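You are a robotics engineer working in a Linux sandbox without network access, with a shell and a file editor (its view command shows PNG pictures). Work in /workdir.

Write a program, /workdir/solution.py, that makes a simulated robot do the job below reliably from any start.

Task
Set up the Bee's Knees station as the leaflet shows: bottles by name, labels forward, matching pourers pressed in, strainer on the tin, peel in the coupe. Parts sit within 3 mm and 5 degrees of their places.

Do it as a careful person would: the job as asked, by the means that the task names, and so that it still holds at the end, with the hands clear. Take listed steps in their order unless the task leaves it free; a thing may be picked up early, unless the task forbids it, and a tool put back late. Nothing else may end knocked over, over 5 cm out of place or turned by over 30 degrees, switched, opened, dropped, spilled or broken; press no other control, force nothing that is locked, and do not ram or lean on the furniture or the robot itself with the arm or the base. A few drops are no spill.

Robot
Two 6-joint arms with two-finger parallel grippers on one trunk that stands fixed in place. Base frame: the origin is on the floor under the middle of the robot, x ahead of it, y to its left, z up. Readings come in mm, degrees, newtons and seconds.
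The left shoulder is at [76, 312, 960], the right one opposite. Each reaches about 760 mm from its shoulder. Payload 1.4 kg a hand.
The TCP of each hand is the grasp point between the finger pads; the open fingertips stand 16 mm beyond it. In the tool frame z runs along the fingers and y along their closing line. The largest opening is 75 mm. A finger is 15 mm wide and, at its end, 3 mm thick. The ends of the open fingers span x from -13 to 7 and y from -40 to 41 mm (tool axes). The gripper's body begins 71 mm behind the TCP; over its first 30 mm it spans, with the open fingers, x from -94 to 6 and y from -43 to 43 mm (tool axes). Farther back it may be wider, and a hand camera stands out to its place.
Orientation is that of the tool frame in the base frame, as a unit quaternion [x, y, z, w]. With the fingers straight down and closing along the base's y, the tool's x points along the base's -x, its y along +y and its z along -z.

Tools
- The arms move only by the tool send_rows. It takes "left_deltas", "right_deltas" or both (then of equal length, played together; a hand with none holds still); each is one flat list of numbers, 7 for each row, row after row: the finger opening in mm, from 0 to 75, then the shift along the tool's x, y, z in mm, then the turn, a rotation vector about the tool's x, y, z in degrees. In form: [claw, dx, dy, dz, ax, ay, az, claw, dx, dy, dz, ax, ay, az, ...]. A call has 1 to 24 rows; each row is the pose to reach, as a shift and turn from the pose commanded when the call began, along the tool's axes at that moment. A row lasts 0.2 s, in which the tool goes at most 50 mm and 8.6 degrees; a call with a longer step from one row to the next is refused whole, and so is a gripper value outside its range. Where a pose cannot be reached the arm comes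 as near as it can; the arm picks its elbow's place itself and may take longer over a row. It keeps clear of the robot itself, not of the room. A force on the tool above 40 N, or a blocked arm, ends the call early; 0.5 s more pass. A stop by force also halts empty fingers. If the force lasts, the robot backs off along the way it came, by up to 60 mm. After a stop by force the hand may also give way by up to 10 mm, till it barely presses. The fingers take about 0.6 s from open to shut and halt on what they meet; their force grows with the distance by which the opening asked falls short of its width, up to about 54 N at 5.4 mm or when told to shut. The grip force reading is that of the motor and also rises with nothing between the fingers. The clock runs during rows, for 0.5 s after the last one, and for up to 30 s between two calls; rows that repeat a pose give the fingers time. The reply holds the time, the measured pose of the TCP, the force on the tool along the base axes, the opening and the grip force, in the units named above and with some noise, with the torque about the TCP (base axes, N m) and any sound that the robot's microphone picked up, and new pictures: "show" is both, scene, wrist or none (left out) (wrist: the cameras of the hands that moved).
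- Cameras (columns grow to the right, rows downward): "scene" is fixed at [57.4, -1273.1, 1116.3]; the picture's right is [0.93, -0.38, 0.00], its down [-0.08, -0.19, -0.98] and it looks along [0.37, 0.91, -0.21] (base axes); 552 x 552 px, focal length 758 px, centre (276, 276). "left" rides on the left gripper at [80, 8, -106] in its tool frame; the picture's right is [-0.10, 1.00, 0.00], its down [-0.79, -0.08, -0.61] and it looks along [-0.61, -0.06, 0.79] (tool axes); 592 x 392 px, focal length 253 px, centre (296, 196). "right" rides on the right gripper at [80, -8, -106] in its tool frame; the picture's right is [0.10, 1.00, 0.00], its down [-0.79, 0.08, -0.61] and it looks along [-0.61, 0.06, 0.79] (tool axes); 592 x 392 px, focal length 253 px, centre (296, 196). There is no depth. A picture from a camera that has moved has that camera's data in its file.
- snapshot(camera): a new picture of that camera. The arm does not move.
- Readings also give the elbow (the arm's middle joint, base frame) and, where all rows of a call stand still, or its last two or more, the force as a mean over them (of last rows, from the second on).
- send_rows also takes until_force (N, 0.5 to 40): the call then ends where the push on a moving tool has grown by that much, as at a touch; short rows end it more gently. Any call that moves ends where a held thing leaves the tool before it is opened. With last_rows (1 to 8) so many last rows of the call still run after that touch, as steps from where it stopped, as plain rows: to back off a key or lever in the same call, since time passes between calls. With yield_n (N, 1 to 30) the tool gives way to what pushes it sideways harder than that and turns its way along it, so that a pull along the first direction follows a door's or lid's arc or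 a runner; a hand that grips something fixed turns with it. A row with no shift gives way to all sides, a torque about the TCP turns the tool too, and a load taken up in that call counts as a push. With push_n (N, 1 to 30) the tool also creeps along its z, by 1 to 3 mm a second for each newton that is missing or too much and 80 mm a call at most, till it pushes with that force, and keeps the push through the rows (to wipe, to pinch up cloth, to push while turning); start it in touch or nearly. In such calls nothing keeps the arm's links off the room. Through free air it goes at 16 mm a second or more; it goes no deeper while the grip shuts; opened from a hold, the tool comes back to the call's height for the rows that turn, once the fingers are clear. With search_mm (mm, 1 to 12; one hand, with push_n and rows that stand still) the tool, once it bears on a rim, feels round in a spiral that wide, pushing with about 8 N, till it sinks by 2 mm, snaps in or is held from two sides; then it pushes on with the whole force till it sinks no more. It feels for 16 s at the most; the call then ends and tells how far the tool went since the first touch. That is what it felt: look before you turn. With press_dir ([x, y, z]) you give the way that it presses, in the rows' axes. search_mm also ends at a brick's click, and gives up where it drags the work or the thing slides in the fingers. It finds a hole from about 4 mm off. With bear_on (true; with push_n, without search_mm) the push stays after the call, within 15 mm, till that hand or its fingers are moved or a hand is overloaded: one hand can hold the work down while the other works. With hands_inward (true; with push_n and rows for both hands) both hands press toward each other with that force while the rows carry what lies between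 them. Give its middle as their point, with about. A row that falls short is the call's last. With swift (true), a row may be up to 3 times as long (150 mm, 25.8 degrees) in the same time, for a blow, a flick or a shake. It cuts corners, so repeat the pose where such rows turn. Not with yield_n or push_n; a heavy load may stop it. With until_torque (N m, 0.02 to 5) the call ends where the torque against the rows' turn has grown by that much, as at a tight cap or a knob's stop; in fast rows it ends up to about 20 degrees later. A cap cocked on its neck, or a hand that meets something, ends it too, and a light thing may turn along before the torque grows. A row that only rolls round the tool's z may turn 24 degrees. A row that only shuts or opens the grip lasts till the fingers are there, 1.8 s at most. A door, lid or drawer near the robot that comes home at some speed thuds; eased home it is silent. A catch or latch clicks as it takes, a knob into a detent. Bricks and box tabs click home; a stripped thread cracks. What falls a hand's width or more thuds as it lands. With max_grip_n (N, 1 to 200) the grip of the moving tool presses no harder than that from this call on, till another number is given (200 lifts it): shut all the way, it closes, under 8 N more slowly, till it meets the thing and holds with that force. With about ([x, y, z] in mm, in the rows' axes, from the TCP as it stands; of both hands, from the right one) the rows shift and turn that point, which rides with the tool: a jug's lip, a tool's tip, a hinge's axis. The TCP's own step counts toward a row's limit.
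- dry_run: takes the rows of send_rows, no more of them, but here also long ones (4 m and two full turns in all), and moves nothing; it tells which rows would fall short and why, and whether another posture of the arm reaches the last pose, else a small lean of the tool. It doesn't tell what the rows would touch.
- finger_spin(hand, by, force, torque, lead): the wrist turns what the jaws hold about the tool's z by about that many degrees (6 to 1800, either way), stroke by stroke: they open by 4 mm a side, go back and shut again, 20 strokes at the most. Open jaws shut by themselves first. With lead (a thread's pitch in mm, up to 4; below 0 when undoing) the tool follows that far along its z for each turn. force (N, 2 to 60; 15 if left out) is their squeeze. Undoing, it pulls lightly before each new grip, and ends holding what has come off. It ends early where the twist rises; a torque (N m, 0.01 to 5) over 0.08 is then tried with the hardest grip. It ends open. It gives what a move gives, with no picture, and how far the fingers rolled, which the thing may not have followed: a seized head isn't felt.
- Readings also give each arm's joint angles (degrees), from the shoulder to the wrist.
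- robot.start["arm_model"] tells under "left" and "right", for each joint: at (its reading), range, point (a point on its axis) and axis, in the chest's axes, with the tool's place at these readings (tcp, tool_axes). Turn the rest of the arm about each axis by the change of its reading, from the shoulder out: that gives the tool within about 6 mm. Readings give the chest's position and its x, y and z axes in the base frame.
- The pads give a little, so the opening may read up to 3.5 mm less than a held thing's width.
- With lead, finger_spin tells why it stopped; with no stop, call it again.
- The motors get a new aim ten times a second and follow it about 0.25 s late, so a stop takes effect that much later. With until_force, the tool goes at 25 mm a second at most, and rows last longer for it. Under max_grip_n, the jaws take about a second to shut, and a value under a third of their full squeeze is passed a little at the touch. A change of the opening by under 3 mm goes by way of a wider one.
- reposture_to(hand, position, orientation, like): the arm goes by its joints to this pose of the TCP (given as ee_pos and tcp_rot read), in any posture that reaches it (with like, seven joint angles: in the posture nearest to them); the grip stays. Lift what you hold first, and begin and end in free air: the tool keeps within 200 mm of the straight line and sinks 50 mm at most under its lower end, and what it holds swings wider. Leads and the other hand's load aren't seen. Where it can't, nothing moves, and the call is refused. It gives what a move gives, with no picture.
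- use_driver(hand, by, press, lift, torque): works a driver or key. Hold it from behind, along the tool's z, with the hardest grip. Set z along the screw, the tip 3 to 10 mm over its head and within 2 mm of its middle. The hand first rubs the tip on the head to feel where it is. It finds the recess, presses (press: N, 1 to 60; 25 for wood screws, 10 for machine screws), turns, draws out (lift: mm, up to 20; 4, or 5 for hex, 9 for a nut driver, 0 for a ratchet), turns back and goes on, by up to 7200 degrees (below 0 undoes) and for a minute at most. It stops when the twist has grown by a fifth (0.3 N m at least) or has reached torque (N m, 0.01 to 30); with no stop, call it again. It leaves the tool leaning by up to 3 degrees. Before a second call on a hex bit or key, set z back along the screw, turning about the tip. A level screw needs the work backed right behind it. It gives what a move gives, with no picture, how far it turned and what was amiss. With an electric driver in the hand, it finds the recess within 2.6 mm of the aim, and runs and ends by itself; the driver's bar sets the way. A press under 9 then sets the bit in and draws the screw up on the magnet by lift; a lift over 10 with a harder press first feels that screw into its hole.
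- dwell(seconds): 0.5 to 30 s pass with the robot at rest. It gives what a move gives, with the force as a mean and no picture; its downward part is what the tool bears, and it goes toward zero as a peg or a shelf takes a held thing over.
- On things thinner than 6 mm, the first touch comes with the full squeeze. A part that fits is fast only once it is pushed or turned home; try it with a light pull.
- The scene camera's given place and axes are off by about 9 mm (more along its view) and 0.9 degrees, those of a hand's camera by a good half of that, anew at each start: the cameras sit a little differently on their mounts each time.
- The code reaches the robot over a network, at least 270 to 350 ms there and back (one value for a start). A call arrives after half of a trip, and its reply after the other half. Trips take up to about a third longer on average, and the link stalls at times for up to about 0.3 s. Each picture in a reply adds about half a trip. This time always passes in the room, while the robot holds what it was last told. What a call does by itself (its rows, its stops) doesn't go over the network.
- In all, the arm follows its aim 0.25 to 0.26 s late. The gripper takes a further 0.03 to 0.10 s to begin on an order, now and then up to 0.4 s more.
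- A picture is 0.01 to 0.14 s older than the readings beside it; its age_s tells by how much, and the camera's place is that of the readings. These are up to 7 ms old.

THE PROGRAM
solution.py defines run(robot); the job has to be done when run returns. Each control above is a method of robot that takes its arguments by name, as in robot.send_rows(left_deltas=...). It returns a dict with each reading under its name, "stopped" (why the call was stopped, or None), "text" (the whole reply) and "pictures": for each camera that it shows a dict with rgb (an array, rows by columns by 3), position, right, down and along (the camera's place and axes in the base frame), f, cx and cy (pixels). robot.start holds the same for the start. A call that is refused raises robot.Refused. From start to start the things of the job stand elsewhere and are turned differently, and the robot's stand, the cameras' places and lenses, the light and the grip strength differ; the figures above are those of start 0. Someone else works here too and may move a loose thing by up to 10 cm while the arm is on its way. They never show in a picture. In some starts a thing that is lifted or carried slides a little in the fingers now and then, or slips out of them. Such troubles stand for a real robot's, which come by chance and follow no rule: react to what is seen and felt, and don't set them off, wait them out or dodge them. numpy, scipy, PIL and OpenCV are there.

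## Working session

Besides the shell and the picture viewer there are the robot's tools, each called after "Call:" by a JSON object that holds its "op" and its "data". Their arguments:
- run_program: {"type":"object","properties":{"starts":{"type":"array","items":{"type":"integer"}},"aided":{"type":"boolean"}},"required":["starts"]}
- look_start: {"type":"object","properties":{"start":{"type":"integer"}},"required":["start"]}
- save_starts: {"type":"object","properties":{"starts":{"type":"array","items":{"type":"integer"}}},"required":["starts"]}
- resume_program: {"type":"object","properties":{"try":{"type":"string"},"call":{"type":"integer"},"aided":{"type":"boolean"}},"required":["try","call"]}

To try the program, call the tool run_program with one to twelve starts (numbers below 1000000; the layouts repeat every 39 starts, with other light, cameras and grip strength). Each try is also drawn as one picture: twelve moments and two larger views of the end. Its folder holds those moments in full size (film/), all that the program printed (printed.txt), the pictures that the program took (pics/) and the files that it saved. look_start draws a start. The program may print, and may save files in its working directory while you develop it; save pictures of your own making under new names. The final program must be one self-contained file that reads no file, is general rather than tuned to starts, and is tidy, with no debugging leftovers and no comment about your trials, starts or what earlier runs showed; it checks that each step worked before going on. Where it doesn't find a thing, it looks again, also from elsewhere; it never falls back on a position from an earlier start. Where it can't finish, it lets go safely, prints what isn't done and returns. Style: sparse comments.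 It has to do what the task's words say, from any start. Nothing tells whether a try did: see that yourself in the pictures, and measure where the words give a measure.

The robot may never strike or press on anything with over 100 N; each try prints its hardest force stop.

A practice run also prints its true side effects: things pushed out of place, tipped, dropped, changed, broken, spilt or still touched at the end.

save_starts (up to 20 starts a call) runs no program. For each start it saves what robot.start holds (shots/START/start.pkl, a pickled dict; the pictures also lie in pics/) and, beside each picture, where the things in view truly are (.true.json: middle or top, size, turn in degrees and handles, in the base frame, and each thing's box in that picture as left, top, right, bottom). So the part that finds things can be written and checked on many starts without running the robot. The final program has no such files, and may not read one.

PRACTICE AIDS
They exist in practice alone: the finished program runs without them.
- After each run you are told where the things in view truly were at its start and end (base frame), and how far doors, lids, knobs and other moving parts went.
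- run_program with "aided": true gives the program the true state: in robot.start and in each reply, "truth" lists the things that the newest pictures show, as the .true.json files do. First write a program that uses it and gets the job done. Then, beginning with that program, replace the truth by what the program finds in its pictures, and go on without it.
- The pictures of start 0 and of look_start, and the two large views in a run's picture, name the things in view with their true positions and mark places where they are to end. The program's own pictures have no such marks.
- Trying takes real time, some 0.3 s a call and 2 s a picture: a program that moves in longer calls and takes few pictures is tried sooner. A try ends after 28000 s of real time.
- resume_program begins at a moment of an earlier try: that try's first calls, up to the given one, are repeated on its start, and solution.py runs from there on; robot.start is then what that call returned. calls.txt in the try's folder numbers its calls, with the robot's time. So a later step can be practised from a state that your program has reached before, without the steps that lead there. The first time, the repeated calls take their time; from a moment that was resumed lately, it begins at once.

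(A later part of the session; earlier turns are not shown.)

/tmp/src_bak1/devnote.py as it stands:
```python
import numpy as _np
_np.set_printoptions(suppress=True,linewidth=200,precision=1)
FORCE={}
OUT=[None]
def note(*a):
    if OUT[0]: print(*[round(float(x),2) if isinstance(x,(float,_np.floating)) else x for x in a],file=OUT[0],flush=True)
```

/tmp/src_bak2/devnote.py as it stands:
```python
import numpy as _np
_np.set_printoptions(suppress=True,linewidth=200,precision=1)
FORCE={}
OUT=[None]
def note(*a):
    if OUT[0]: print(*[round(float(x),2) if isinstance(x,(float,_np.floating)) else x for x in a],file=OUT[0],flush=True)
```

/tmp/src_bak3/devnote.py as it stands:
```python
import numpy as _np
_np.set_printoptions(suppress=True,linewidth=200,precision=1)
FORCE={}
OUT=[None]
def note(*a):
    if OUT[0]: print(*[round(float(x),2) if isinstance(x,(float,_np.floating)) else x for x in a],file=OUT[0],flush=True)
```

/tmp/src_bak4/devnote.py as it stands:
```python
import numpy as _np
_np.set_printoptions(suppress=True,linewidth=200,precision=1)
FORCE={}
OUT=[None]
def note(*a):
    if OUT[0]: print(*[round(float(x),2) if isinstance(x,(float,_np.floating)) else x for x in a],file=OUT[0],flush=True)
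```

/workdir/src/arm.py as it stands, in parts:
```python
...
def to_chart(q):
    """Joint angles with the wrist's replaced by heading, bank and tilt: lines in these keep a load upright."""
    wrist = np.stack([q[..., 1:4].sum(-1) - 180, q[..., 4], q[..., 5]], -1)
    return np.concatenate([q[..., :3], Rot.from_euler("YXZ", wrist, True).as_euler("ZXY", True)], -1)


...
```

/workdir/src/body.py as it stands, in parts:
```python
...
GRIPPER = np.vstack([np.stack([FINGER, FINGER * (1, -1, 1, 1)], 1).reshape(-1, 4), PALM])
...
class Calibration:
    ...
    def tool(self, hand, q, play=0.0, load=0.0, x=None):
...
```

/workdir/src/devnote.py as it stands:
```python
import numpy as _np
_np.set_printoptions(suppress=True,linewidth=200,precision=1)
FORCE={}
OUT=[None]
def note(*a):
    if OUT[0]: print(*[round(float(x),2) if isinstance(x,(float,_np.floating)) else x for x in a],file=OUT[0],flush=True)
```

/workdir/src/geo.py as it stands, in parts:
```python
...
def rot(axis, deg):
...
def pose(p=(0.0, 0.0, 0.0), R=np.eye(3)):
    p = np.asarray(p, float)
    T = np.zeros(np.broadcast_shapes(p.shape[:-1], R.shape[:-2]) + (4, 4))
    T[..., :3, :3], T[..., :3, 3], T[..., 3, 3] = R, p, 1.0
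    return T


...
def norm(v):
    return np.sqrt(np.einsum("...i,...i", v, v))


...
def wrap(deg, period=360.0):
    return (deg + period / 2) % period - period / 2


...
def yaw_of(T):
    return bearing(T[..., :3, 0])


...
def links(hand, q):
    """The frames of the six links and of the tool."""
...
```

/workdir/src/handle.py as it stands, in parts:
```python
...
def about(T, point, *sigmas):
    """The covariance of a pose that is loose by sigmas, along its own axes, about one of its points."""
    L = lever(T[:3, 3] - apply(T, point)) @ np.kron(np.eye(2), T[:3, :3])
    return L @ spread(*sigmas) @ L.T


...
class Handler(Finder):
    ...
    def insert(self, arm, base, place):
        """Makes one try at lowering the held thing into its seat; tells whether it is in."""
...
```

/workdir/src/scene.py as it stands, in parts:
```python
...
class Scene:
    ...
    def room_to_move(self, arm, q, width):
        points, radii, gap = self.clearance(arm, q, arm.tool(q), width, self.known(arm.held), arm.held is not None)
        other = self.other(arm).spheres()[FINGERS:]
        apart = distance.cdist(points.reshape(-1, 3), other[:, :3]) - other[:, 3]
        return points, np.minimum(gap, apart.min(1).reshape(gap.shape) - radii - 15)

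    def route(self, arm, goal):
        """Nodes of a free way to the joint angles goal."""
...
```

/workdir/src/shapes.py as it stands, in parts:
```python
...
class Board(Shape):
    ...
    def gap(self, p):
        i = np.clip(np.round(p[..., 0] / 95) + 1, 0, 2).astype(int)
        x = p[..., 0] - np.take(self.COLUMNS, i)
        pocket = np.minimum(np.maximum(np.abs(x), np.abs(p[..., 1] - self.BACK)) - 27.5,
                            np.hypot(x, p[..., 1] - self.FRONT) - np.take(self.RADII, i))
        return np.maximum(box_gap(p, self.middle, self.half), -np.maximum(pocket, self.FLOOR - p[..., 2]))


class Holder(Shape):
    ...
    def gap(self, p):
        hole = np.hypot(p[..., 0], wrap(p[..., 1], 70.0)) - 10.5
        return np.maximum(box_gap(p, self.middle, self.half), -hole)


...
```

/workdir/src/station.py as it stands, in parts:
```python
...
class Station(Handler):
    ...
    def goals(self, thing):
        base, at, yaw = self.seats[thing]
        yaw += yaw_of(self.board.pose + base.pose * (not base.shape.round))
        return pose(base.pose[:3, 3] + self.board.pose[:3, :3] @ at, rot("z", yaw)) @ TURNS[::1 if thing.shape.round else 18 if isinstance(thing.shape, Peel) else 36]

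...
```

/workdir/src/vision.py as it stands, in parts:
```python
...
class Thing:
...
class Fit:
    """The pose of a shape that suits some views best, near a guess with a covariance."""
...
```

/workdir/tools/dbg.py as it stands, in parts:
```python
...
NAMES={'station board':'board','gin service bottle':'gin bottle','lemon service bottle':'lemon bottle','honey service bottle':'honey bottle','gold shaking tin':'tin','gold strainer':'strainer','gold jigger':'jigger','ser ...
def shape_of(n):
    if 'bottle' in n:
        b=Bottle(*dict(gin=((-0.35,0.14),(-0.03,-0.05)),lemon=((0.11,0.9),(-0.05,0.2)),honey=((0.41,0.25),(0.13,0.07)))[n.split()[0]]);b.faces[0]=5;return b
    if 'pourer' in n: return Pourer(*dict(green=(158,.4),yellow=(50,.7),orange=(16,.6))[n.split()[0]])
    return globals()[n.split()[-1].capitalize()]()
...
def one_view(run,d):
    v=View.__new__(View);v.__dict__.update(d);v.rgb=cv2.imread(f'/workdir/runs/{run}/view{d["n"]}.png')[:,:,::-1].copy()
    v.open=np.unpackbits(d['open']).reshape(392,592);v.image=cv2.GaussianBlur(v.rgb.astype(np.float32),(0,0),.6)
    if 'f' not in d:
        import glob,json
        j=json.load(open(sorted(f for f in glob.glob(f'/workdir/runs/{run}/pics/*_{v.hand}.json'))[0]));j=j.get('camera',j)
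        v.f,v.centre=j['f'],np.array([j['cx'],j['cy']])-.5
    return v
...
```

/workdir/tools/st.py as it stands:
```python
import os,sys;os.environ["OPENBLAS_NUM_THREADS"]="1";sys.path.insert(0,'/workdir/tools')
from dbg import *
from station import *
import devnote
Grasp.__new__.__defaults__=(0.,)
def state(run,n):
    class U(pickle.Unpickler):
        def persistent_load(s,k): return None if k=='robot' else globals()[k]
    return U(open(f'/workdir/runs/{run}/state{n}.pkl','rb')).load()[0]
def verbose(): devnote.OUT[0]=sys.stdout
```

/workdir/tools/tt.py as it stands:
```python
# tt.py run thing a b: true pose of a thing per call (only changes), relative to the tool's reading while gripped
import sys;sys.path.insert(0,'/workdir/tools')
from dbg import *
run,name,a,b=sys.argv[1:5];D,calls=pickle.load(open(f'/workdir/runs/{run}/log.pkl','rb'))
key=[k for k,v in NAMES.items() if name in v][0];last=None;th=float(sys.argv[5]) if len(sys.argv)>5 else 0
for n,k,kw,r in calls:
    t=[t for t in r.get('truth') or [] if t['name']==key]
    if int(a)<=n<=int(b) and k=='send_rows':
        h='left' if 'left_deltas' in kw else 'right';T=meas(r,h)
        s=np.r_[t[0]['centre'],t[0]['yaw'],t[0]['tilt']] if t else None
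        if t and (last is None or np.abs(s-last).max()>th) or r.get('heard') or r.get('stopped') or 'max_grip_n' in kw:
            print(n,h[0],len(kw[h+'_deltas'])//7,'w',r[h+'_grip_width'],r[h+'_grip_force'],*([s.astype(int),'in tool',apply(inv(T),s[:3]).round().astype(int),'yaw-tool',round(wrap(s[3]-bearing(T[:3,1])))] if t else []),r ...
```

Call:
{"op": "run_program", "data": {"starts": [29,32,33,34,35,37,38,4,8,36], "aided": true}}

```text
start 29: the program ran to its end; ended at 2425 s after 1332 calls; force stops 0; side effects: none; picture: runs/034_start29/film.png
truly, at the start (base frame, mm): station board middle [351.0, -13.0, 752.0], turned -90.0 degrees; gin service bottle middle [528.0, 327.0, 825.0], turned -148.0 degrees; lemon service bottle middle [487.0, 445.0, 825.0], turned -87.0 degrees; honey service bottle middle [356.0, 205.0, 825.0], turned 65.0 degrees; gold shaking tin middle [586.0, -309.0, 800.0], turned 87.0 degrees; gold strainer middle [448.0, -407.0, 746.0], turned -60.0 degrees; gold jigger middle [321.0, 289.0, 786.0], turned 99.0 degrees; service coupe middle [335.0, 430.0, 799.0], turned 73.0 degrees; lemon peel curl middle [259.0, -413.0, 752.0], turned -58.0 degrees; green pourer middle [350.0, -209.0, 788.0], turned -90.0 degrees; yellow pourer middle [280.0, -209.0, 788.0], turned -90.0 degrees; orange pourer middle [324.0, -266.0, 782.0], turned -173.0 degrees; pourer holder middle [350.0, -210.0, 752.0], turned -90.0 degrees; station leaflet middle [578.0, -42.0, 873.0], turned -89.0 degrees; peel dish middle [261.0, -412.0, 744.0], turned -78.0 degrees
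truly, at the end (base frame, mm): station board middle [351.0, -13.0, 752.0], turned -90.0 degrees; gin service bottle middle [408.0, 80.0, 834.0], turned -90.0 degrees; lemon service bottle middle [408.0, -15.0, 834.0], turned -90.0 degrees; honey service bottle middle [406.0, -108.0, 834.0], turned -91.0 degrees; gold shaking tin middle [302.0, 83.0, 809.0], turned 118.0 degrees; gold strainer middle [302.0, 121.0, 865.0], turned 90.0 degrees; gold jigger middle [301.0, -12.0, 795.0], turned 99.0 degrees; service coupe middle [301.0, -109.0, 808.0], turned -32.0 degrees; lemon peel curl middle [300.0, -109.0, 829.0], turned 90.0 degrees; green pourer middle [408.0, 81.0, 943.0], turned -91.0 degrees; yellow pourer middle [408.0, -14.0, 943.0], turned -91.0 degrees; orange pourer middle [406.0, -107.0, 943.0], turned -91.0 degrees; peel dish middle [261.0, -412.0, 744.0], turned -78.0 degrees; cobbler cap middle [280.0, -730.0, 752.0], turned -90.0 degrees; cobbler tin middle [370.0, -780.0, 795.0], turned -90.0 degrees; fountain finial middle [360.0, 740.0, 756.0], turned -90.0 degrees
The station is set up.
real 1667 cpu 134 calls 1332 pics 241

start 32: the program ran to its end; ended at 2454 s after 1334 calls; force stops 0; side effects: none; picture: runs/034_start32/film.png
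truly, at the start (base frame, mm): station board middle [386.0, -56.0, 752.0], turned -86.0 degrees; gin service bottle middle [535.0, 257.0, 825.0], turned 92.0 degrees; lemon service bottle middle [469.0, 386.0, 825.0], turned 35.0 degrees; honey service bottle middle [444.0, 268.0, 825.0], turned -166.0 degrees; gold shaking tin middle [609.0, -342.0, 800.0], turned -18.0 degrees; gold strainer middle [377.0, -365.0, 746.0], turned -180.0 degrees; gold jigger middle [367.0, 164.0, 786.0], turned 71.0 degrees; service coupe middle [337.0, 269.0, 799.0], turned 14.0 degrees; lemon peel curl middle [379.0, -505.0, 752.0], turned -58.0 degrees; green pourer middle [395.0, -268.0, 788.0], turned -92.0 degrees; yellow pourer middle [325.0, -266.0, 788.0], turned -92.0 degrees; orange pourer middle [465.0, -271.0, 788.0], turned -92.0 degrees; peel dish middle [381.0, -504.0, 744.0], turned -78.0 degrees; sugar lump middle [330.0, 593.0, 752.0], turned -75.0 degrees; sugar dish middle [330.0, 610.0, 744.0], turned -90.0 degrees; sugar lump middle [330.0, 627.0, 752.0], turned -105.0 degrees
truly, at the end (base frame, mm): station board middle [386.0, -56.0, 752.0], turned -86.0 degrees; gin service bottle middle [434.0, 42.0, 834.0], turned -87.0 degrees; lemon service bottle middle [442.0, -52.0, 834.0], turned -86.0 degrees; honey service bottle middle [449.0, -148.0, 834.0], turned -86.0 degrees; gold shaking tin middle [330.0, 35.0, 809.0], turned 38.0 degrees; gold strainer middle [328.0, 72.0, 865.0], turned 94.0 degrees; gold jigger middle [337.0, -60.0, 795.0], turned -25.0 degrees; service coupe middle [342.0, -154.0, 808.0], turned -118.0 degrees; lemon peel curl middle [342.0, -154.0, 829.0], turned 94.0 degrees; green pourer middle [434.0, 43.0, 943.0], turned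 -87.0 degrees; yellow pourer middle [442.0, -52.0, 943.0], turned -86.0 degrees; orange pourer middle [449.0, -147.0, 943.0], turned -84.0 degrees; peel dish middle [381.0, -504.0, 744.0], turned -78.0 degrees
The station is set up.
real 1689 cpu 128 calls 1334 pics 240

start 33: the program ran to its end; ended at 2521 s after 1342 calls; force stops 0; side effects: none; picture: runs/034_start33/film.png
truly, at the start (base frame, mm): station board middle [363.0, -50.0, 752.0], turned -93.0 degrees; gin service bottle middle [535.0, 215.0, 825.0], turned -69.0 degrees; lemon service bottle middle [430.0, 266.0, 825.0], turned -24.0 degrees; honey service bottle middle [409.0, 178.0, 825.0], turned 176.0 degrees; gold shaking tin middle [607.0, -375.0, 800.0], turned -172.0 degrees; gold strainer middle [335.0, -359.0, 746.0], turned 180.0 degrees; gold jigger middle [431.0, 411.0, 786.0], turned 119.0 degrees; service coupe middle [298.0, 365.0, 799.0], turned 107.0 degrees; lemon peel curl middle [281.0, -466.0, 752.0], turned -44.0 degrees; green pourer middle [345.0, -269.0, 788.0], turned -90.0 degrees; yellow pourer middle [217.0, -265.0, 782.0], turned 80.0 degrees; orange pourer middle [415.0, -268.0, 788.0], turned -90.0 degrees; pourer holder middle [345.0, -270.0, 752.0], turned -90.0 degrees; peel dish middle [282.0, -464.0, 744.0], turned -64.0 degrees; station leaflet middle [584.0, -50.0, 873.0], turned -90.0 degrees
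truly, at the end (base frame, mm): station board middle [363.0, -50.0, 752.0], turned -93.0 degrees; gin service bottle middle [425.0, 42.0, 834.0], turned -93.0 degrees; lemon service bottle middle [420.0, -54.0, 834.0], turned -93.0 degrees; honey service bottle middle [415.0, -148.0, 834.0], turned -94.0 degrees; gold shaking tin middle [320.0, 49.0, 809.0], turned -122.0 degrees; gold strainer middle [322.0, 87.0, 865.0], turned 87.0 degrees; gold jigger middle [314.0, -48.0, 795.0], turned 55.0 degrees; service coupe middle [308.0, -142.0, 808.0], turned -57.0 degrees; lemon peel curl middle [308.0, -142.0, 829.0], turned 85.0 degrees; green pourer middle [425.0, 43.0, 943.0], turned -94.0 degrees; yellow pourer middle [420.0, -53.0, 943.0], turned -91.0 degrees; orange pourer middle [415.0, -147.0, 943.0], turned -92.0 degrees; sugar lump middle [280.0, 593.0, 752.0], turned -75.0 degrees; peel dish middle [282.0, -464.0, 744.0], turned -64.0 degrees; sugar dish middle [280.0, 610.0, 744.0], turned -90.0 degrees; fountain finial middle [360.0, 690.0, 756.0], turned -90.0 degrees
The station is set up.
real 1738 cpu 122 calls 1342 pics 248

start 34: the program ran to its end; ended at 2549 s after 1324 calls; force stops 0; side effects: none; picture: runs/034_start34/film.png
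truly, at the start (base frame, mm): station board middle [445.0, 0.0, 752.0], turned -89.0 degrees; gin service bottle middle [572.0, 277.0, 825.0], turned -70.0 degrees; lemon service bottle middle [477.0, 367.0, 825.0], turned 130.0 degrees; honey service bottle middle [479.0, 211.0, 825.0], turned -107.0 degrees; gold shaking tin middle [608.0, -283.0, 800.0], turned 176.0 degrees; gold strainer middle [427.0, -315.0, 746.0], turned -180.0 degrees; gold jigger middle [668.0, 310.0, 786.0], turned 156.0 degrees; service coupe middle [364.0, 303.0, 799.0], turned 19.0 degrees; lemon peel curl middle [371.0, -429.0, 752.0], turned -64.0 degrees; green pourer middle [427.0, -210.0, 788.0], turned -83.0 degrees; yellow pourer middle [357.0, -219.0, 788.0], turned -83.0 degrees; orange pourer middle [496.0, -202.0, 788.0], turned -83.0 degrees; peel dish middle [373.0, -428.0, 744.0], turned -85.0 degrees; sugar lump middle [380.0, 643.0, 752.0], turned -75.0 degrees; sugar dish middle [380.0, 660.0, 744.0], turned -90.0 degrees; sugar lump middle [380.0, 677.0, 752.0], turned -105.0 degrees
truly, at the end (base frame, mm): station board middle [445.0, 0.0, 752.0], turned -89.0 degrees; gin service bottle middle [501.0, 95.0, 834.0], turned -90.0 degrees; lemon service bottle middle [500.0, 2.0, 834.0], turned -89.0 degrees; honey service bottle middle [502.0, -95.0, 834.0], turned -91.0 degrees; gold shaking tin middle [393.0, 94.0, 809.0], turned -137.0 degrees; gold strainer middle [392.0, 133.0, 865.0], turned 90.0 degrees; gold jigger middle [395.0, -2.0, 795.0], turned -144.0 degrees; service coupe middle [397.0, -96.0, 808.0], turned -106.0 degrees; lemon peel curl middle [397.0, -96.0, 829.0], turned 90.0 degrees; green pourer middle [501.0, 96.0, 943.0], turned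 -90.0 degrees; yellow pourer middle [500.0, 3.0, 943.0], turned -89.0 degrees; orange pourer middle [502.0, -94.0, 943.0], turned -89.0 degrees; peel dish middle [373.0, -428.0, 744.0], turned -85.0 degrees; cobbler cap middle [380.0, -730.0, 752.0], turned -90.0 degrees
The station is set up.
real 1732 cpu 113 calls 1324 pics 227

start 35: the program ran to its end; ended at 2298 s after 1276 calls; force stops 0; side effects: none; picture: runs/034_start35/film.png
truly, at the start (base frame, mm): station board middle [458.0, -71.0, 752.0], turned -86.0 degrees; gin service bottle middle [549.0, 212.0, 825.0], turned -67.0 degrees; lemon service bottle middle [537.0, 292.0, 825.0], turned 83.0 degrees; honey service bottle middle [440.0, 147.0, 825.0], turned -4.0 degrees; gold shaking tin middle [639.0, -467.0, 800.0], turned 104.0 degrees; gold strainer middle [427.0, -415.0, 746.0], turned -180.0 degrees; gold jigger middle [345.0, 186.0, 786.0], turned 53.0 degrees; service coupe middle [418.0, 304.0, 799.0], turned -135.0 degrees; lemon peel curl middle [393.0, -517.0, 752.0], turned -105.0 degrees; green pourer middle [452.0, -314.0, 788.0], turned -84.0 degrees; yellow pourer middle [319.0, -338.0, 782.0], turned 176.0 degrees; orange pourer middle [522.0, -307.0, 788.0], turned -84.0 degrees; peel dish middle [395.0, -517.0, 744.0], turned -125.0 degrees; pourer holder middle [453.0, -315.0, 752.0], turned -84.0 degrees; station leaflet middle [684.0, -100.0, 873.0], turned -90.0 degrees; cobbler cap middle [380.0, -830.0, 752.0], turned -90.0 degrees
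truly, at the end (base frame, mm): station board middle [458.0, -71.0, 752.0], turned -86.0 degrees; gin service bottle middle [507.0, 28.0, 834.0], turned -87.0 degrees; lemon service bottle middle [515.0, -68.0, 834.0], turned -86.0 degrees; honey service bottle middle [519.0, -163.0, 834.0], turned -87.0 degrees; gold shaking tin middle [403.0, 21.0, 809.0], turned 164.0 degrees; gold strainer middle [402.0, 59.0, 865.0], turned 93.0 degrees; gold jigger middle [409.0, -75.0, 795.0], turned 58.0 degrees; service coupe middle [415.0, -170.0, 808.0], turned 116.0 degrees; lemon peel curl middle [416.0, -169.0, 829.0], turned 92.0 degrees; green pourer middle [507.0, 29.0, 943.0], turned -86.0 degrees; yellow pourer middle [515.0, -67.0, 943.0], turned -82.0 degrees; orange pourer middle [519.0, -162.0, 943.0], turned -86.0 degrees; sugar lump middle [380.0, 543.0, 752.0], turned -75.0 degrees; peel dish middle [395.0, -517.0, 744.0], turned -125.0 degrees; sugar dish middle [380.0, 560.0, 744.0], turned -90.0 degrees; pourer holder middle [452.0, -314.0, 752.0], turned -84.0 degrees
The station is set up.
real 1625 cpu 120 calls 1276 pics 227

start 37: the program ran to its end; ended at 2379 s after 1264 calls; force stops 0; side effects: none; picture: runs/034_start37/film.png
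truly, at the start (base frame, mm): station board middle [407.0, -43.0, 752.0], turned -84.0 degrees; gin service bottle middle [597.0, 222.0, 825.0], turned 34.0 degrees; lemon service bottle middle [476.0, 349.0, 825.0], turned 52.0 degrees; honey service bottle middle [465.0, 252.0, 825.0], turned -30.0 degrees; gold shaking tin middle [513.0, -390.0, 800.0], turned 99.0 degrees; gold strainer middle [377.0, -365.0, 746.0], turned -180.0 degrees; gold jigger middle [374.0, 201.0, 786.0], turned 39.0 degrees; service coupe middle [336.0, 386.0, 799.0], turned -55.0 degrees; lemon peel curl middle [407.0, -477.0, 752.0], turned -93.0 degrees; green pourer middle [366.0, -258.0, 788.0], turned -96.0 degrees; yellow pourer middle [296.0, -250.0, 788.0], turned -96.0 degrees; orange pourer middle [436.0, -266.0, 788.0], turned -96.0 degrees; pourer holder middle [366.0, -259.0, 752.0], turned -96.0 degrees; station leaflet middle [634.0, -50.0, 873.0], turned -90.0 degrees; peel dish middle [409.0, -476.0, 744.0], turned -113.0 degrees
truly, at the end (base frame, mm): station board middle [407.0, -43.0, 752.0], turned -84.0 degrees; gin service bottle middle [455.0, 57.0, 834.0], turned -84.0 degrees; lemon service bottle middle [462.0, -38.0, 834.0], turned -84.0 degrees; honey service bottle middle [472.0, -132.0, 834.0], turned -84.0 degrees; gold shaking tin middle [349.0, 46.0, 809.0], turned 161.0 degrees; gold strainer middle [346.0, 85.0, 865.0], turned 95.0 degrees; gold jigger middle [357.0, -48.0, 795.0], turned 65.0 degrees; service coupe middle [367.0, -142.0, 808.0], turned 150.0 degrees; lemon peel curl middle [367.0, -141.0, 829.0], turned 96.0 degrees; green pourer middle [454.0, 58.0, 943.0], turned -83.0 degrees; yellow pourer middle [462.0, -37.0,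 943.0], turned -83.0 degrees; orange pourer middle [472.0, -131.0, 943.0], turned -84.0 degrees; sugar lump middle [330.0, 593.0, 752.0], turned -75.0 degrees; sugar lump middle [330.0, 627.0, 752.0], turned -105.0 degrees; sugar dish middle [330.0, 610.0, 744.0], turned -90.0 degrees; peel dish middle [409.0, -476.0, 744.0], turned -113.0 degrees
The station is set up.
real 1654 cpu 106 calls 1264 pics 219

start 38: the program ran to its end; ended at 2501 s after 1354 calls; force stops 0; side effects: none; picture: runs/034_start38/film.png
truly, at the start (base frame, mm): station board middle [480.0, -62.0, 752.0], turned -88.0 degrees; gin service bottle middle [686.0, 221.0, 825.0], turned -103.0 degrees; lemon service bottle middle [658.0, 316.0, 825.0], turned -155.0 degrees; honey service bottle middle [510.0, 142.0, 825.0], turned 65.0 degrees; gold shaking tin middle [668.0, -340.0, 800.0], turned 109.0 degrees; gold strainer middle [477.0, -365.0, 746.0], turned -180.0 degrees; gold jigger middle [485.0, 233.0, 786.0], turned 125.0 degrees; service coupe middle [484.0, 376.0, 799.0], turned 154.0 degrees; lemon peel curl middle [514.0, -469.0, 752.0], turned -44.0 degrees; green pourer middle [478.0, -274.0, 788.0], turned -92.0 degrees; yellow pourer middle [408.0, -271.0, 788.0], turned -92.0 degrees; orange pourer middle [548.0, -276.0, 788.0], turned -92.0 degrees; sugar lump middle [430.0, 593.0, 752.0], turned -75.0 degrees; pourer holder middle [478.0, -275.0, 752.0], turned -92.0 degrees; sugar dish middle [430.0, 610.0, 744.0], turned -90.0 degrees; sugar lump middle [430.0, 627.0, 752.0], turned -105.0 degrees
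truly, at the end (base frame, mm): station board middle [480.0, -62.0, 752.0], turned -88.0 degrees; gin service bottle middle [533.0, 36.0, 834.0], turned -88.0 degrees; lemon service bottle middle [535.0, -59.0, 834.0], turned -88.0 degrees; honey service bottle middle [539.0, -155.0, 834.0], turned -88.0 degrees; gold shaking tin middle [426.0, 32.0, 809.0], turned 149.0 degrees; gold strainer middle [426.0, 70.0, 865.0], turned 91.0 degrees; gold jigger middle [429.0, -62.0, 795.0], turned 66.0 degrees; service coupe middle [433.0, -157.0, 808.0], turned 66.0 degrees; lemon peel curl middle [433.0, -158.0, 829.0], turned 91.0 degrees; green pourer middle [533.0, 37.0, 943.0], turned -89.0 degrees; yellow pourer middle [535.0, -58.0, 943.0], turned -87.0 degrees; orange pourer middle [539.0, -154.0, 943.0], turned -87.0 degrees; sugar lump middle [430.0, 593.0, 752.0], turned -75.0 degrees; sugar lump middle [430.0, 627.0, 752.0], turned -105.0 degrees; sugar dish middle [430.0, 610.0, 744.0], turned -90.0 degrees
The station is set up.
real 1739 cpu 114 calls 1354 pics 234

start 4: the program ran to its end; ended at 2600 s after 1421 calls; force stops 0; side effects: none; picture: runs/034_start4/film.png
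truly, at the start (base frame, mm): station board middle [412.0, -6.0, 752.0], turned -91.0 degrees; gin service bottle middle [520.0, 302.0, 825.0], turned 13.0 degrees; lemon service bottle middle [601.0, 407.0, 825.0], turned 120.0 degrees; honey service bottle middle [419.0, 264.0, 825.0], turned 134.0 degrees; gold shaking tin middle [518.0, -332.0, 800.0], turned -76.0 degrees; gold strainer middle [370.0, -310.0, 746.0], turned 179.0 degrees; gold jigger middle [294.0, 229.0, 786.0], turned 52.0 degrees; service coupe middle [393.0, 423.0, 799.0], turned 0.0 degrees; lemon peel curl middle [431.0, -433.0, 752.0], turned -76.0 degrees; green pourer middle [421.0, -213.0, 788.0], turned -89.0 degrees; yellow pourer middle [351.0, -213.0, 788.0], turned -89.0 degrees; orange pourer middle [491.0, -212.0, 788.0], turned -89.0 degrees; peel dish middle [433.0, -432.0, 744.0], turned -96.0 degrees; pourer holder middle [421.0, -213.0, 752.0], turned -89.0 degrees; cobbler cap middle [330.0, -730.0, 752.0], turned -90.0 degrees; station leaflet middle [630.0, -17.0, 873.0], turned -90.0 degrees
truly, at the end (base frame, mm): station board middle [412.0, -6.0, 752.0], turned -91.0 degrees; gin service bottle middle [468.0, 88.0, 834.0], turned -90.0 degrees; lemon service bottle middle [468.0, -7.0, 834.0], turned -90.0 degrees; honey service bottle middle [466.0, -102.0, 834.0], turned -91.0 degrees; gold shaking tin middle [363.0, 90.0, 809.0], turned -19.0 degrees; gold strainer middle [364.0, 127.0, 865.0], turned 89.0 degrees; gold jigger middle [361.0, -5.0, 795.0], turned 128.0 degrees; service coupe middle [360.0, -100.0, 808.0], turned -116.0 degrees; lemon peel curl middle [360.0, -100.0, 829.0], turned 88.0 degrees; green pourer middle [469.0, 89.0, 943.0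], turned -92.0 degrees; yellow pourer middle [468.0, -7.0, 943.0], turned -89.0 degrees; orange pourer middle [466.0, -101.0, 943.0], turned -90.0 degrees; sugar lump middle [330.0, 643.0, 752.0], turned -75.0 degrees; sugar lump middle [330.0, 677.0, 752.0], turned -105.0 degrees; sugar dish middle [330.0, 660.0, 744.0], turned -90.0 degrees; peel dish middle [433.0, -432.0, 744.0], turned -96.0 degrees
The station is set up.
real 1773 cpu 134 calls 1421 pics 248

start 8: the program ran to its end; ended at 2629 s after 1355 calls; force stops 0; side effects: none; picture: runs/034_start8/film.png
truly, at the start (base frame, mm): station board middle [364.0, -14.0, 752.0], turned -91.0 degrees; gin service bottle middle [483.0, 209.0, 825.0], turned -89.0 degrees; lemon service bottle middle [461.0, 312.0, 825.0], turned 121.0 degrees; honey service bottle middle [309.0, 236.0, 825.0], turned -6.0 degrees; gold shaking tin middle [439.0, -429.0, 800.0], turned 54.0 degrees; gold strainer middle [297.0, -352.0, 746.0], turned -179.0 degrees; gold jigger middle [560.0, 222.0, 786.0], turned 137.0 degrees; service coupe middle [308.0, 377.0, 799.0], turned 28.0 degrees; lemon peel curl middle [304.0, -481.0, 752.0], turned -75.0 degrees; green pourer middle [353.0, -240.0, 788.0], turned -97.0 degrees; yellow pourer middle [238.0, -256.0, 782.0], turned 43.0 degrees; orange pourer middle [423.0, -249.0, 788.0], turned -97.0 degrees; peel dish middle [305.0, -480.0, 744.0], turned -95.0 degrees; pourer holder middle [353.0, -241.0, 752.0], turned -97.0 degrees; station leaflet middle [584.0, -50.0, 873.0], turned -90.0 degrees; cobbler cap middle [280.0, -780.0, 752.0], turned -90.0 degrees
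truly, at the end (base frame, mm): station board middle [364.0, -14.0, 752.0], turned -91.0 degrees; gin service bottle middle [420.0, 80.0, 834.0], turned -90.0 degrees; lemon service bottle middle [419.0, -15.0, 834.0], turned -91.0 degrees; honey service bottle middle [418.0, -109.0, 834.0], turned -91.0 degrees; gold shaking tin middle [316.0, 80.0, 809.0], turned 129.0 degrees; gold strainer middle [317.0, 119.0, 865.0], turned 89.0 degrees; gold jigger middle [313.0, -14.0, 795.0], turned -77.0 degrees; service coupe middle [312.0, -107.0, 808.0], turned -137.0 degrees; lemon peel curl middle [312.0, -107.0, 829.0], turned 89.0 degrees; green pourer middle [420.0, 81.0, 943.0], turned -92.0 degrees; yellow pourer middle [419.0, -14.0, 943.0], turned -90.0 degrees; orange pourer middle [418.0, -108.0, 943.0], turned -90.0 degrees; peel dish middle [305.0, -480.0, 744.0], turned -95.0 degrees; ice guard middle [470.0, 660.0, 796.0], turned -90.0 degrees; pourer holder middle [353.0, -241.0, 752.0], turned -97.0 degrees; cobbler cap middle [280.0, -780.0, 752.0], turned -90.0 degrees
The station is set up.
real 1979 cpu 319 calls 1355 pics 230

start 36: the program ran to its end; ended at 2690 s after 1433 calls; force stops 0; side effects: none; picture: runs/034_start36/film.png
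truly, at the start (base frame, mm): station board middle [438.0, -2.0, 752.0], turned -92.0 degrees; gin service bottle middle [651.0, 257.0, 825.0], turned -87.0 degrees; lemon service bottle middle [540.0, 424.0, 825.0], turned 17.0 degrees; honey service bottle middle [444.0, 222.0, 825.0], turned -106.0 degrees; gold shaking tin middle [662.0, -290.0, 800.0], turned -33.0 degrees; gold strainer middle [445.0, -307.0, 746.0], turned -176.0 degrees; gold jigger middle [330.0, 378.0, 786.0], turned -72.0 degrees; service coupe middle [432.0, 359.0, 799.0], turned 16.0 degrees; lemon peel curl middle [427.0, -429.0, 752.0], turned -58.0 degrees; green pourer middle [460.0, -210.0, 788.0], turned -91.0 degrees; yellow pourer middle [337.0, -214.0, 782.0], turned -112.0 degrees; orange pourer middle [530.0, -211.0, 788.0], turned -91.0 degrees; peel dish middle [428.0, -428.0, 744.0], turned -78.0 degrees; pourer holder middle [460.0, -210.0, 752.0], turned -91.0 degrees; cobbler cap middle [380.0, -730.0, 752.0], turned -90.0 degrees; cobbler tin middle [470.0, -780.0, 795.0], turned -90.0 degrees
truly, at the end (base frame, mm): station board middle [438.0, -2.0, 752.0], turned -92.0 degrees; gin service bottle middle [497.0, 91.0, 834.0], turned -94.0 degrees; lemon service bottle middle [494.0, -4.0, 834.0], turned -91.0 degrees; honey service bottle middle [490.0, -100.0, 834.0], turned -92.0 degrees; gold shaking tin middle [392.0, 96.0, 809.0], turned -6.0 degrees; gold strainer middle [394.0, 133.0, 865.0], turned 88.0 degrees; gold jigger middle [390.0, 0.0, 795.0], turned -102.0 degrees; service coupe middle [387.0, -94.0, 808.0], turned 14.0 degrees; lemon peel curl middle [387.0, -95.0, 829.0], turned 86.0 degrees; green pourer middle [497.0, 92.0, 943.0],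 turned -94.0 degrees; yellow pourer middle [494.0, -3.0, 943.0], turned -91.0 degrees; orange pourer middle [490.0, -99.0, 943.0], turned -91.0 degrees; peel dish middle [428.0, -428.0, 744.0], turned -78.0 degrees; cobbler cap middle [380.0, -730.0, 752.0], turned -90.0 degrees
The station is set up.
real 1797 cpu 127 calls 1433 pics 262
```

```bash
cd /workdir; python tools/ev.py 034 | sed 's/ |[a-zA-Z]*@[0-9]* [LR][0-9]*\( [LR][0-9]*\)\?\( |\)/ |/g' | cut -c1-700; python tools/bias.py 034 | head -11; grep "in place? yellow" runs/034_start35/notes.txt
```

```text
29: |giB@146 L45 <barred right arm has no free way > |hoB@322 L55 |yeP@557 L40 R40 |orP@675 R30 <TROUBLE something has been moved> <DOUBT strainer 6.19> <REFIND strainer is not where it was> R30 L50 |st@945 R20 |co@1105 L15 |pe@1238 R10 FINAL giB:2.2/0/0 grP:2.3/-1/0 leB:2.2/0/0 yeP:2.3/-1/0
32: |giB@109 L45 F L45 |hoB@350 L65 |grP@439 <DOUBT strainer 11.34> <REFIND strainer is not where it was> R40 L40 |orP@704 R40 R40 |st@901 R0 L0 |ji@1051 L15 <barred right arm has no free way > |pe@1235 R20 FINAL 
33: |leB@190 L45 |hoB@276 L55 <TROUBLE honey bottle slipped out of fingers> <312 stopped in row 1 (left hand): the held thing left the tool; > <REFIND honey bottle is not where it was> <barred left arm has no free way > R55 |yeP@549 R20 R40 |ti@784 R30 |ji@1023 L15 <TROUBLE jigger is not where it was> <REFIND jigger is not where it was> L15 |pe@1245 R10 FINAL st:2.9/0/0 ti:2.5/0/0
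34: <barred left arm has no free way > |leB@203 L45 L45 F |grP@465 R50 L40 |orP@737 R40 R40 |st@928 R10 L0 |co@1137 L30 F |pe@1230 R20 FINAL 
35: |leB@206 L55 |hoB@294 R55 <barred left arm has no free way > |yeP@507 R30 R40 |ti@748 R45 |ji@984 L30 |pe@1162 R20 <DOUBT yellow pourer 2.0> FINAL st:3.4/-1/0 yeP:1.6/4/0
36: <barred right arm has no free way > <barred left arm stopped: it is off its way > |leB@216 L45 |hoB@299 L55 <TROUBLE honey bottle slipped out of fingers> <333 stopped in row 1 (left hand): the held thing left the tool; > F <REFIND honey bottle is not where it was> <DOUBT coupe 8.08> <REFIND coupe is not where it was> R55 |yeP@624 L40 R50 |ti@868 R45 |ji@1092 L15 |co@1179 L30 F |pe@1259 R20 R20 <DOUBT jigger 2.0> FINAL pe:2.5/-2/175 co:2.6/0/0
37: |leB@205 L45 |grP@391 R50 L40 |orP@624 R40 R40 |st@848 R10 L0 |co@1072 L30 |pe@1162 R20 <1200 None {'left hand out of reach, approached as far as the arm> <barred left arm stopped: left hand out of reach, approached > FINAL st:2.9/-1/0 giB:2.3/0/0
38: <barred right arm has no free way > |leB@196 L65 |grP@456 R50 L50 |orP@683 R40 R40 |st@905 R10 L10 |co@1134 L45 |pe@1263 R20 FINAL 
4: <barred left arm has no free way > |leB@193 L45 L45 |hoB@347 <DOUBT jigger 2.11> F <REFIND jigger is not where it was> L45 L45 |yeP@674 R40 R40 |ti@898 R16 |ji@1168 L30 <barred left arm has no free way > |pe@1330 R20 F FINAL 
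8: |giB@113 L45 <barred right arm has no free way > <REFIND right arm has no free way> <barred right arm has no free way > <TROUBLE right arm has no free way> <barred right arm has no free way > <REFIND right arm has no free way> <barred right arm has no free way > <TROUBLE right arm has no free way> <barred right arm has no free way > <REFIND right arm has no free way> <barred right arm has no free way > <TROUBLE right arm has no free way> <barred right arm has no free way > <REFIND right arm has no free way> <barred right arm has no free way > <TROUBLE right arm has no free way> <barred right arm has no free way > <REFIND right arm has no free way> <barred right arm has no free way > <TROU
strainer 10 mean [-0.8  1.1 -1.  -0.4] sd [0.9 1.1 0.  0.5] max 3.5
peel 10 mean [-0.3  0.1  0.  -0.9] sd [0.7 0.9 0.  0.8] max 2.3
gin bottle 10 mean [ 0.3  0.1 -1.  -0.3] sd [0.8 1.3 0.  0.9] max 2.5
green pourer 10 mean [ 0.3  0.2 -0.5 -0.8] sd [0.8 1.1 0.  0.7] max 2.3
tin 10 mean [-0.3  0.6 -1.   0. ] sd [1.  0.9 0.  0. ] max 2.7
lemon bottle 10 mean [ 0.3 -0.  -1.   0.2] sd [0.9 0.8 0.  0.4] max 2.4
yellow pourer 10 mean [ 0.5 -0.  -0.5  1.1] sd [0.9 0.8 0.  1.3] max 2.3
jigger 10 mean [ 0.   0.1 -1.5  0. ] sd [0.9 0.9 0.  0. ] max 2.5
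honey bottle 10 mean [ 0.4 -0.4 -1.  -0.5] sd [0.6 0.7 0.  0.7] max 2.1
orange pourer 10 mean [ 0.4 -0.4 -0.5  0.6] sd [0.6 0.7 0.  0.8] max 1.9
coupe 10 mean [-0.4  0.1 -1.   0. ] sd [0.8 0.8 0.  0. ] max 2.8
 in place? yellow pourer [193.3 273.2 160.7   0.    0.   96.8]
 in place? yellow pourer [-0.5 -0.3 -1.3  0.   0.  -0.6]
 in place? yellow pourer [-0.3 -0.4 -0.1  0.   0.  -4. ]
 in place? yellow pourer [-0.5 -0.5 -0.5  0.8 -0.2 -5.5]
 in place? yellow pourer [-0.6  0.   0.2  0.   0.  -3.8]
 in place? yellow pourer [-0.6  0.   0.2  0.   0.  -3.8]
```

View /workdir/runs/034_start8/film.png

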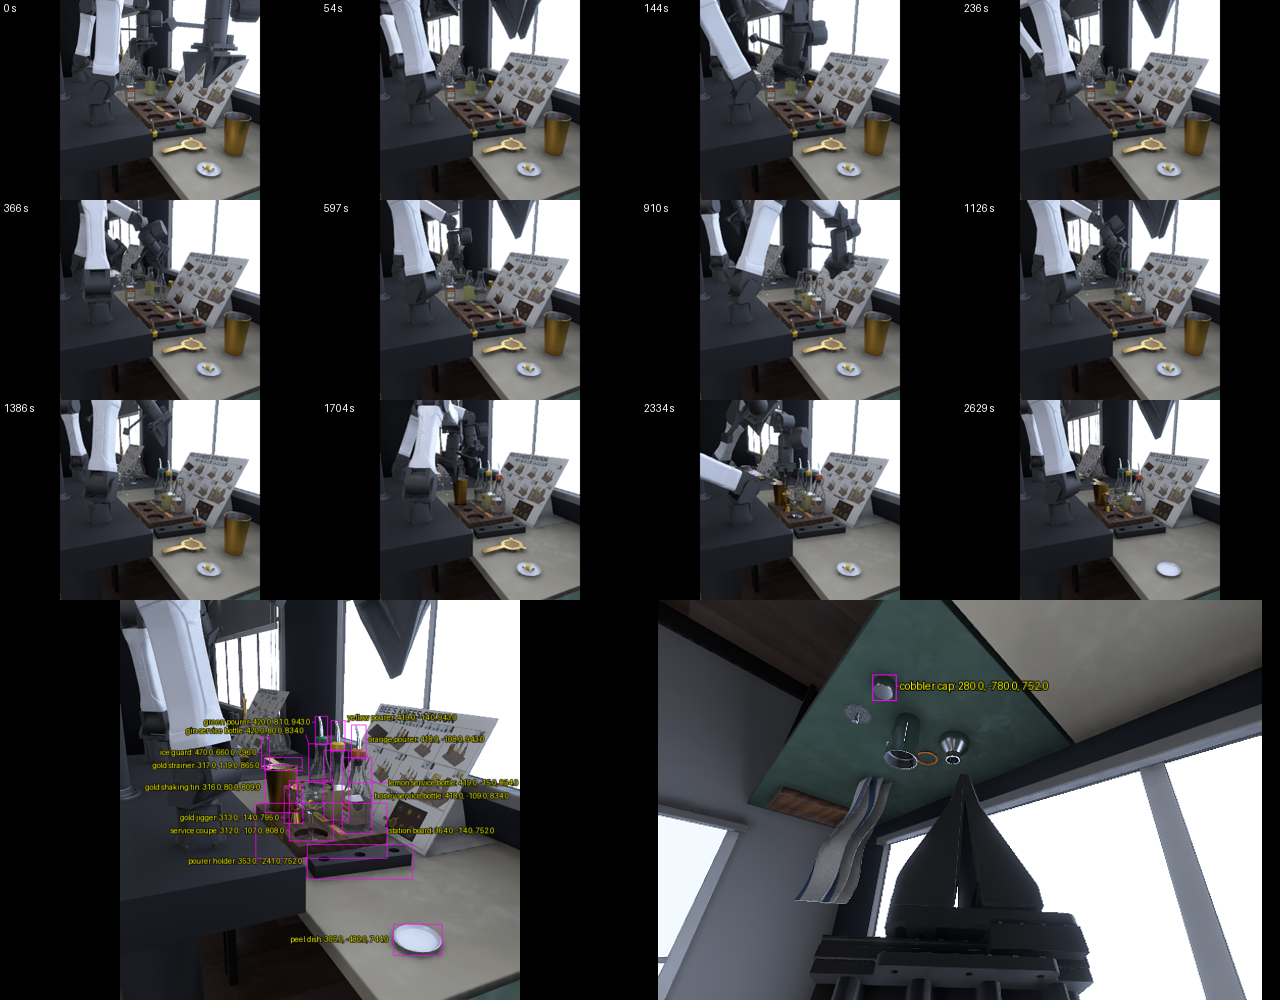

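```bash
cd /workdir; python tools/tt.py 034_start35 yellow 590 640; python tools/tt.py 034_start33 honey 300 325 2; python tools/tt.py 034_start36 honey 322 340 2;  n=$(grep -n "MOVE gin" runs/034_start8/notes.txt | head -1 | cut -d: -f1); sed -n "$n,\$p" runs/034_start8/notes.txt | grep -v "step\|pin " | cut -c1-110 | uniq -c | sed -n 8,32p; grep -c TROUBLE runs/034_start8/notes.txt
```

```text
590 r 8 w 0.0 26.2 [515 -67 944 -85   0] in tool [-9 27 47] yaw-tool -137  
607 r 3 w 28.6 21.3 [515 -67 944 -81   0] in tool [ 3 -6  2] yaw-tool 147  
612 r 2 w 28.6 21.4 [515 -67 943 -81   0] in tool [ 1 -5  0] yaw-tool 148 snap 
614 r 2 w 28.6 21.4 [515 -67 943 -82   0] in tool [ 3 -6  2] yaw-tool 146  
302 l 2 w 60.4 0.0 [409 178 825 176   0] in tool [74  4 84] yaw-tool -179  
309 l 3 w 30.0 58.2 [408 178 825 176   0] in tool [60  2 46] yaw-tool -179  
310 l 3 w 30.0 59.1 [406 177 828 176   1] in tool [60  2 47] yaw-tool -180  
311 l 2 w 9.2 0.0 [404 177 825 176   0] in tool [82 -4 58] yaw-tool -179  
312 l 1 w 0.0 40.3 [403 177 825 176   0] in tool [83 -5 58] yaw-tool -180  stopped in row 1 (le
322 l 2 w 59.8 0.0 [ 444  222  825 -106    0] in tool [80 -2 73] yaw-tool -159  
330 l 3 w 29.6 54.0 [ 443  222  825 -106    0] in tool [67 -2 51] yaw-tool -160  
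331 l 4 w 29.6 54.4 [ 445  223  830 -106    1] in tool [68 -3 51] yaw-tool -160  
332 l 2 w 10.9 0.1 [ 446  224  825 -113    0] in tool [106 -13  55] yaw-tool -167  
333 l 1 w 0.0 39.8 [ 446  224  825 -113    0] in tool [106 -14  55] yaw-tool -167  stopped in row 1 (le
      1 145  look left board 0.0 0.0 0.0 [0. 0. 0. 0. 0. 0.]
      1   refit gin bottle 87.4 0.55 0.46 [ 0.7 -0.2 -0.5 -0.1 -0.1 -0.3] far 1.02
      1   slid [ 0.2 -0.8 -0.4 -0.3  0.2  0.2]
      1   route left 24 3
      1   route right 24 2
      1 153  look right board 98.4 0.52 1.91 [-0.2  0.3 -0.6 -0.1  0.1 -0. ]
      1   route right 24 2
      1 156  look right board 78.8 0.76 1.43 [-0.6  0.2 -0.2 -0.   0.   0. ]
      2   barred the right arm has no free way [ 78.4  18.5  97.4  35.3 -35.8 -69.3]
      1   route right 14 5
      1 162  look right board 132.6 0.65 1.41 [-0.4 -0.4 -0.4 -0.   0.1 -0. ]
      1 164  look left board 0.0 0.0 0.0 [0. 0. 0. 0. 0. 0.]
      1   refit gin bottle 509.0 0.48 0.33 [ 1.3 -0.1  2.7  0.  -0.5  0.2] far 1.0
      1   slid [ 0.1 -0.7 -3.1 -0.7  0.2 -0. ]
      1  down 0.61
      8   barred the right arm has no free way [-50. -12.  88.  75.   0.   0.]
      1 REFIND the right arm has no free way
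      4   barred the right arm has no free way [-50. -12.  88.  75.   0.   0.]
      1 TROUBLE the right arm has no free way
      4   barred the right arm has no free way [-50. -12.  88.  75.   0.   0.]
      1 REFIND the right arm has no free way
      4   barred the right arm has no free way [-50. -12.  88.  75.   0.   0.]
      1 TROUBLE the right arm has no free way
      4   barred the right arm has no free way [-50. -12.  88.  75.   0.   0.]
      1 REFIND the right arm has no free way
12
```

```bash
cd /workdir; cat > /tmp/rt.py <<'EOF'
import sys;sys.path.insert(0,'/workdir/tools')
from st import *
run='034_start8';st=state(run,113);J=pickle.load(open(f'runs/{run}/joints.pkl','rb'))
for j in J:
    if 156<j[0]<190 and j[1]=='right': print(j[0],j[2].round(),links('right',j[2])[-1][:3,3].round(),to_chart(j[2])[3:].round())
for a in st.arms: a.q=[j[2] for j in J if j[1]==a.hand and j[0]<=178][-1];a.claw=a.width=0.0 if a.hand=='right' else 60.
g=st.things['gin bottle'];g.pose=st.goals(g)[0]
R=st.arms[1];print(st.arms[0].tool()[:3,3]);p,gap=st.room_to_move(R,R.q[None],0.);print(gap.min(),gap.argmin(),len(GRIPPER),p[0,gap.argmin()])
verbose()
for k in range(2):
  for i in range(4):
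    t=time.time()
    try: st.route(R,np.array([-50,-12,88,75,0,0.]))
    except Trouble as e: print(e,time.time()-t)
  st.arms[0].q=np.array([50,-12,88,75,0,0.])
EOF
python /tmp/rt.py
```

```text
157 [ 29. -21. 126.  27.  29.  59.] [ 336.  -96. 1026.] [ 59. -28. -48.]
158 [ 44. -21. 111.  47.  23.  14.] [ 237.  -57. 1064.] [ 26.   6. -46.]
159 [ 80. -23. 142. -24. -47. -30.] [ 229.   35. 1079.] [-49.  27. -86.]
160 [ 79.  18.  97.  35. -36. -69.] [211. 127. 947.] [-73.  16. -43.]
161 [ 79.  18.  97.  35. -36. -69.] [211. 127. 947.] [-73.  16. -43.]
[408.04  76.44 930.46]
24.740939763150834 72 68 [ 144.47  120.8  1117.8 ]
the right arm has no free way 1.9294111728668213
the right arm has no free way 2.0082504749298096
  route right 9 4
the right arm has no free way 1.8987252712249756
  route right 24 2
  route right 24 2
  route right 24 2
  route right 24 2
```

```bash
cd /workdir; cat > tools/yaw2.py <<'EOF'
# yaw error of held pourers from own view / watcher views / all
from st import *
import glob
R=[]
for run in sorted(r for p in sys.argv[1:] for r in glob.glob(f'/workdir/runs/{p}*')):
    D,calls=pickle.load(open(run+'/log.pkl','rb'));D.sort(key=lambda d:d['n']);rn=run.split('/')[-1]
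    for i,d in enumerate(D):
        k=int(d['hand']=='right');name=d['held'][k]
        if name and 'pourer' in name and all(e['hand']!=d['hand'] and name in e['held'] for e in D[i-3:i]) and d['est'][name][2,3]>900:
            V=[one_view(rn,e) for e in D[i-3:i+1]];s=shape_of(name);T=d['est'][name];t=d['truth'];row=[]
            oth=[Thing(n,shape_of(n),p) for n,p in d['est'].items() if 'bottle' in n]
            for vs in (V[3:],V[:3],V):
                f=max((Fit(s,G,about(G,s.spot,1.5,1.5,1.5,1,1,5),vs,oth) for G in T@pose(R=rot('z',np.array([-6,0,6.])))),key=lambda f:f.evidence)
                row+=[wrap(yaw_of(f.pose)-yaw_of(d['est']['board'])-t[name]['yaw']+t['station board']['yaw'])]
            row+=[wrap(yaw_of(T)-yaw_of(d['est']['board'])-t[name]['yaw']+t['station board']['yaw']),np.sqrt(f.cov[5,5])]
            R.append(row)
R=np.array(R);print(len(R),'mean',R.mean(0),'sd',R.std(0),'max',np.abs(R).max(0),'p90',np.percentile(np.abs(R),90,axis=0))
EOF
python tools/yaw2.py 033 034
cat > tools/yaw3.py <<'EOF'
# press events: true yaw error before grip, after grip, final; estimated before, after
from st import *
import glob,re
R=[]
for run in sorted(r for p in sys.argv[1:] for r in glob.glob(f'/workdir/runs/{p}*')):
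    D,calls=pickle.load(open(run+'/log.pkl','rb'));D.sort(key=lambda d:d['n']);tr={};H=[]
    for n,k,kw,r in calls:
        for t in r.get('truth') or []: tr[t['name']]=t
        H.append(dict(tr))
    for n,k,kw,r in calls:
        if 'snap' in (r.get('heard') or ''):
            g=max(m for m,_,kw2,_ in calls[:n] if 'max_grip_n' in kw2);d=[e for e in D if e['n']<n][-1];h='left' if 'left_deltas' in kw else 'right'
            name=min((p for p in NAMES if p.endswith('pourer')),key=lambda p:norm(np.array(H[n-1][p]['centre'])-r[h+'_ee_pos']));b=H[-1]['station board']['yaw']
            R.append([H[g-2][name]['yaw']-b,wrap(yaw_of(d['est'][name])-yaw_of(d['est']['board'])-H[d['n']-1][name]['yaw']+b),H[g-1][name]['yaw']-H[g-2][name]['yaw'],H[-1][name]['yaw']-H[n-1][name]['yaw'],H[-1][name]['yaw']-b,n-g])
R=np.array(R);R=R[np.abs(R[:,0])<30];print(len(R),'[true before, est err, grip turn, release turn, final, calls] mean',R.mean(0),'sd',R.std(0),'max',np.abs(R).max(0));print(np.sort(R[:,2]).astype(int),np.sort(R[:,4]).astype(int))
EOF
python tools/yaw3.py 032 033;python tools/yaw3.py 034
```

```text
65 mean [ 1.41 -0.92 -0.84 -0.09  1.15] sd [3.64 3.74 2.25 1.11 0.55] max [ 9.25 16.85  7.36  3.97  3.67] p90 [6.75 5.8  4.18 1.66 1.64]
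57 [true before, est err, grip turn, release turn, final, calls] mean [ 0.19  0.16  0.12 -0.02  0.12  5.35] sd [1.26 1.03 0.88 0.4  1.4  3.05] max [ 5.    3.31  4.    1.    4.   28.  ]
[-2 -1 -1 -1 -1 -1 -1 -1 -1 -1  0  0  0  0  0  0  0  0  0  0  0  0  0  0  0  0  0  0  0  0  0  0  0  0  0  0  0  0  0  0  0  0  0  1  1  1  1  1  1  1  1  1  1  1  1  2  4] [-3 -3 -2 -2 -2 -2 -2 -2 -1 -1 -1 -1 -1 -1 -1 -1 -1  0  0  0  0  0  0  0  0  0  0  0  0  0  0  0  0  0  1  1  1  1  1  1  1  1  1  1  1  1  1  1  2  2  2  2  2  2  2  2  4]
30 [true before, est err, grip turn, release turn, final, calls] mean [ 0.    0.02  0.13 -0.17  0.3   4.93] sd [0.82 0.85 0.88 0.37 1.27 0.25] max [2.   1.85 4.   1.   4.   5.  ]
[-1 -1 -1 -1  0  0  0  0  0  0  0  0  0  0  0  0  0  0  0  0  0  0  0  0  0  1  1  1  1  4] [-2 -1 -1 -1 -1 -1 -1 -1 -1 -1  0  0  0  0  0  0  1  1  1  1  1  1  1  1  1  1  2  2  2  4]
```

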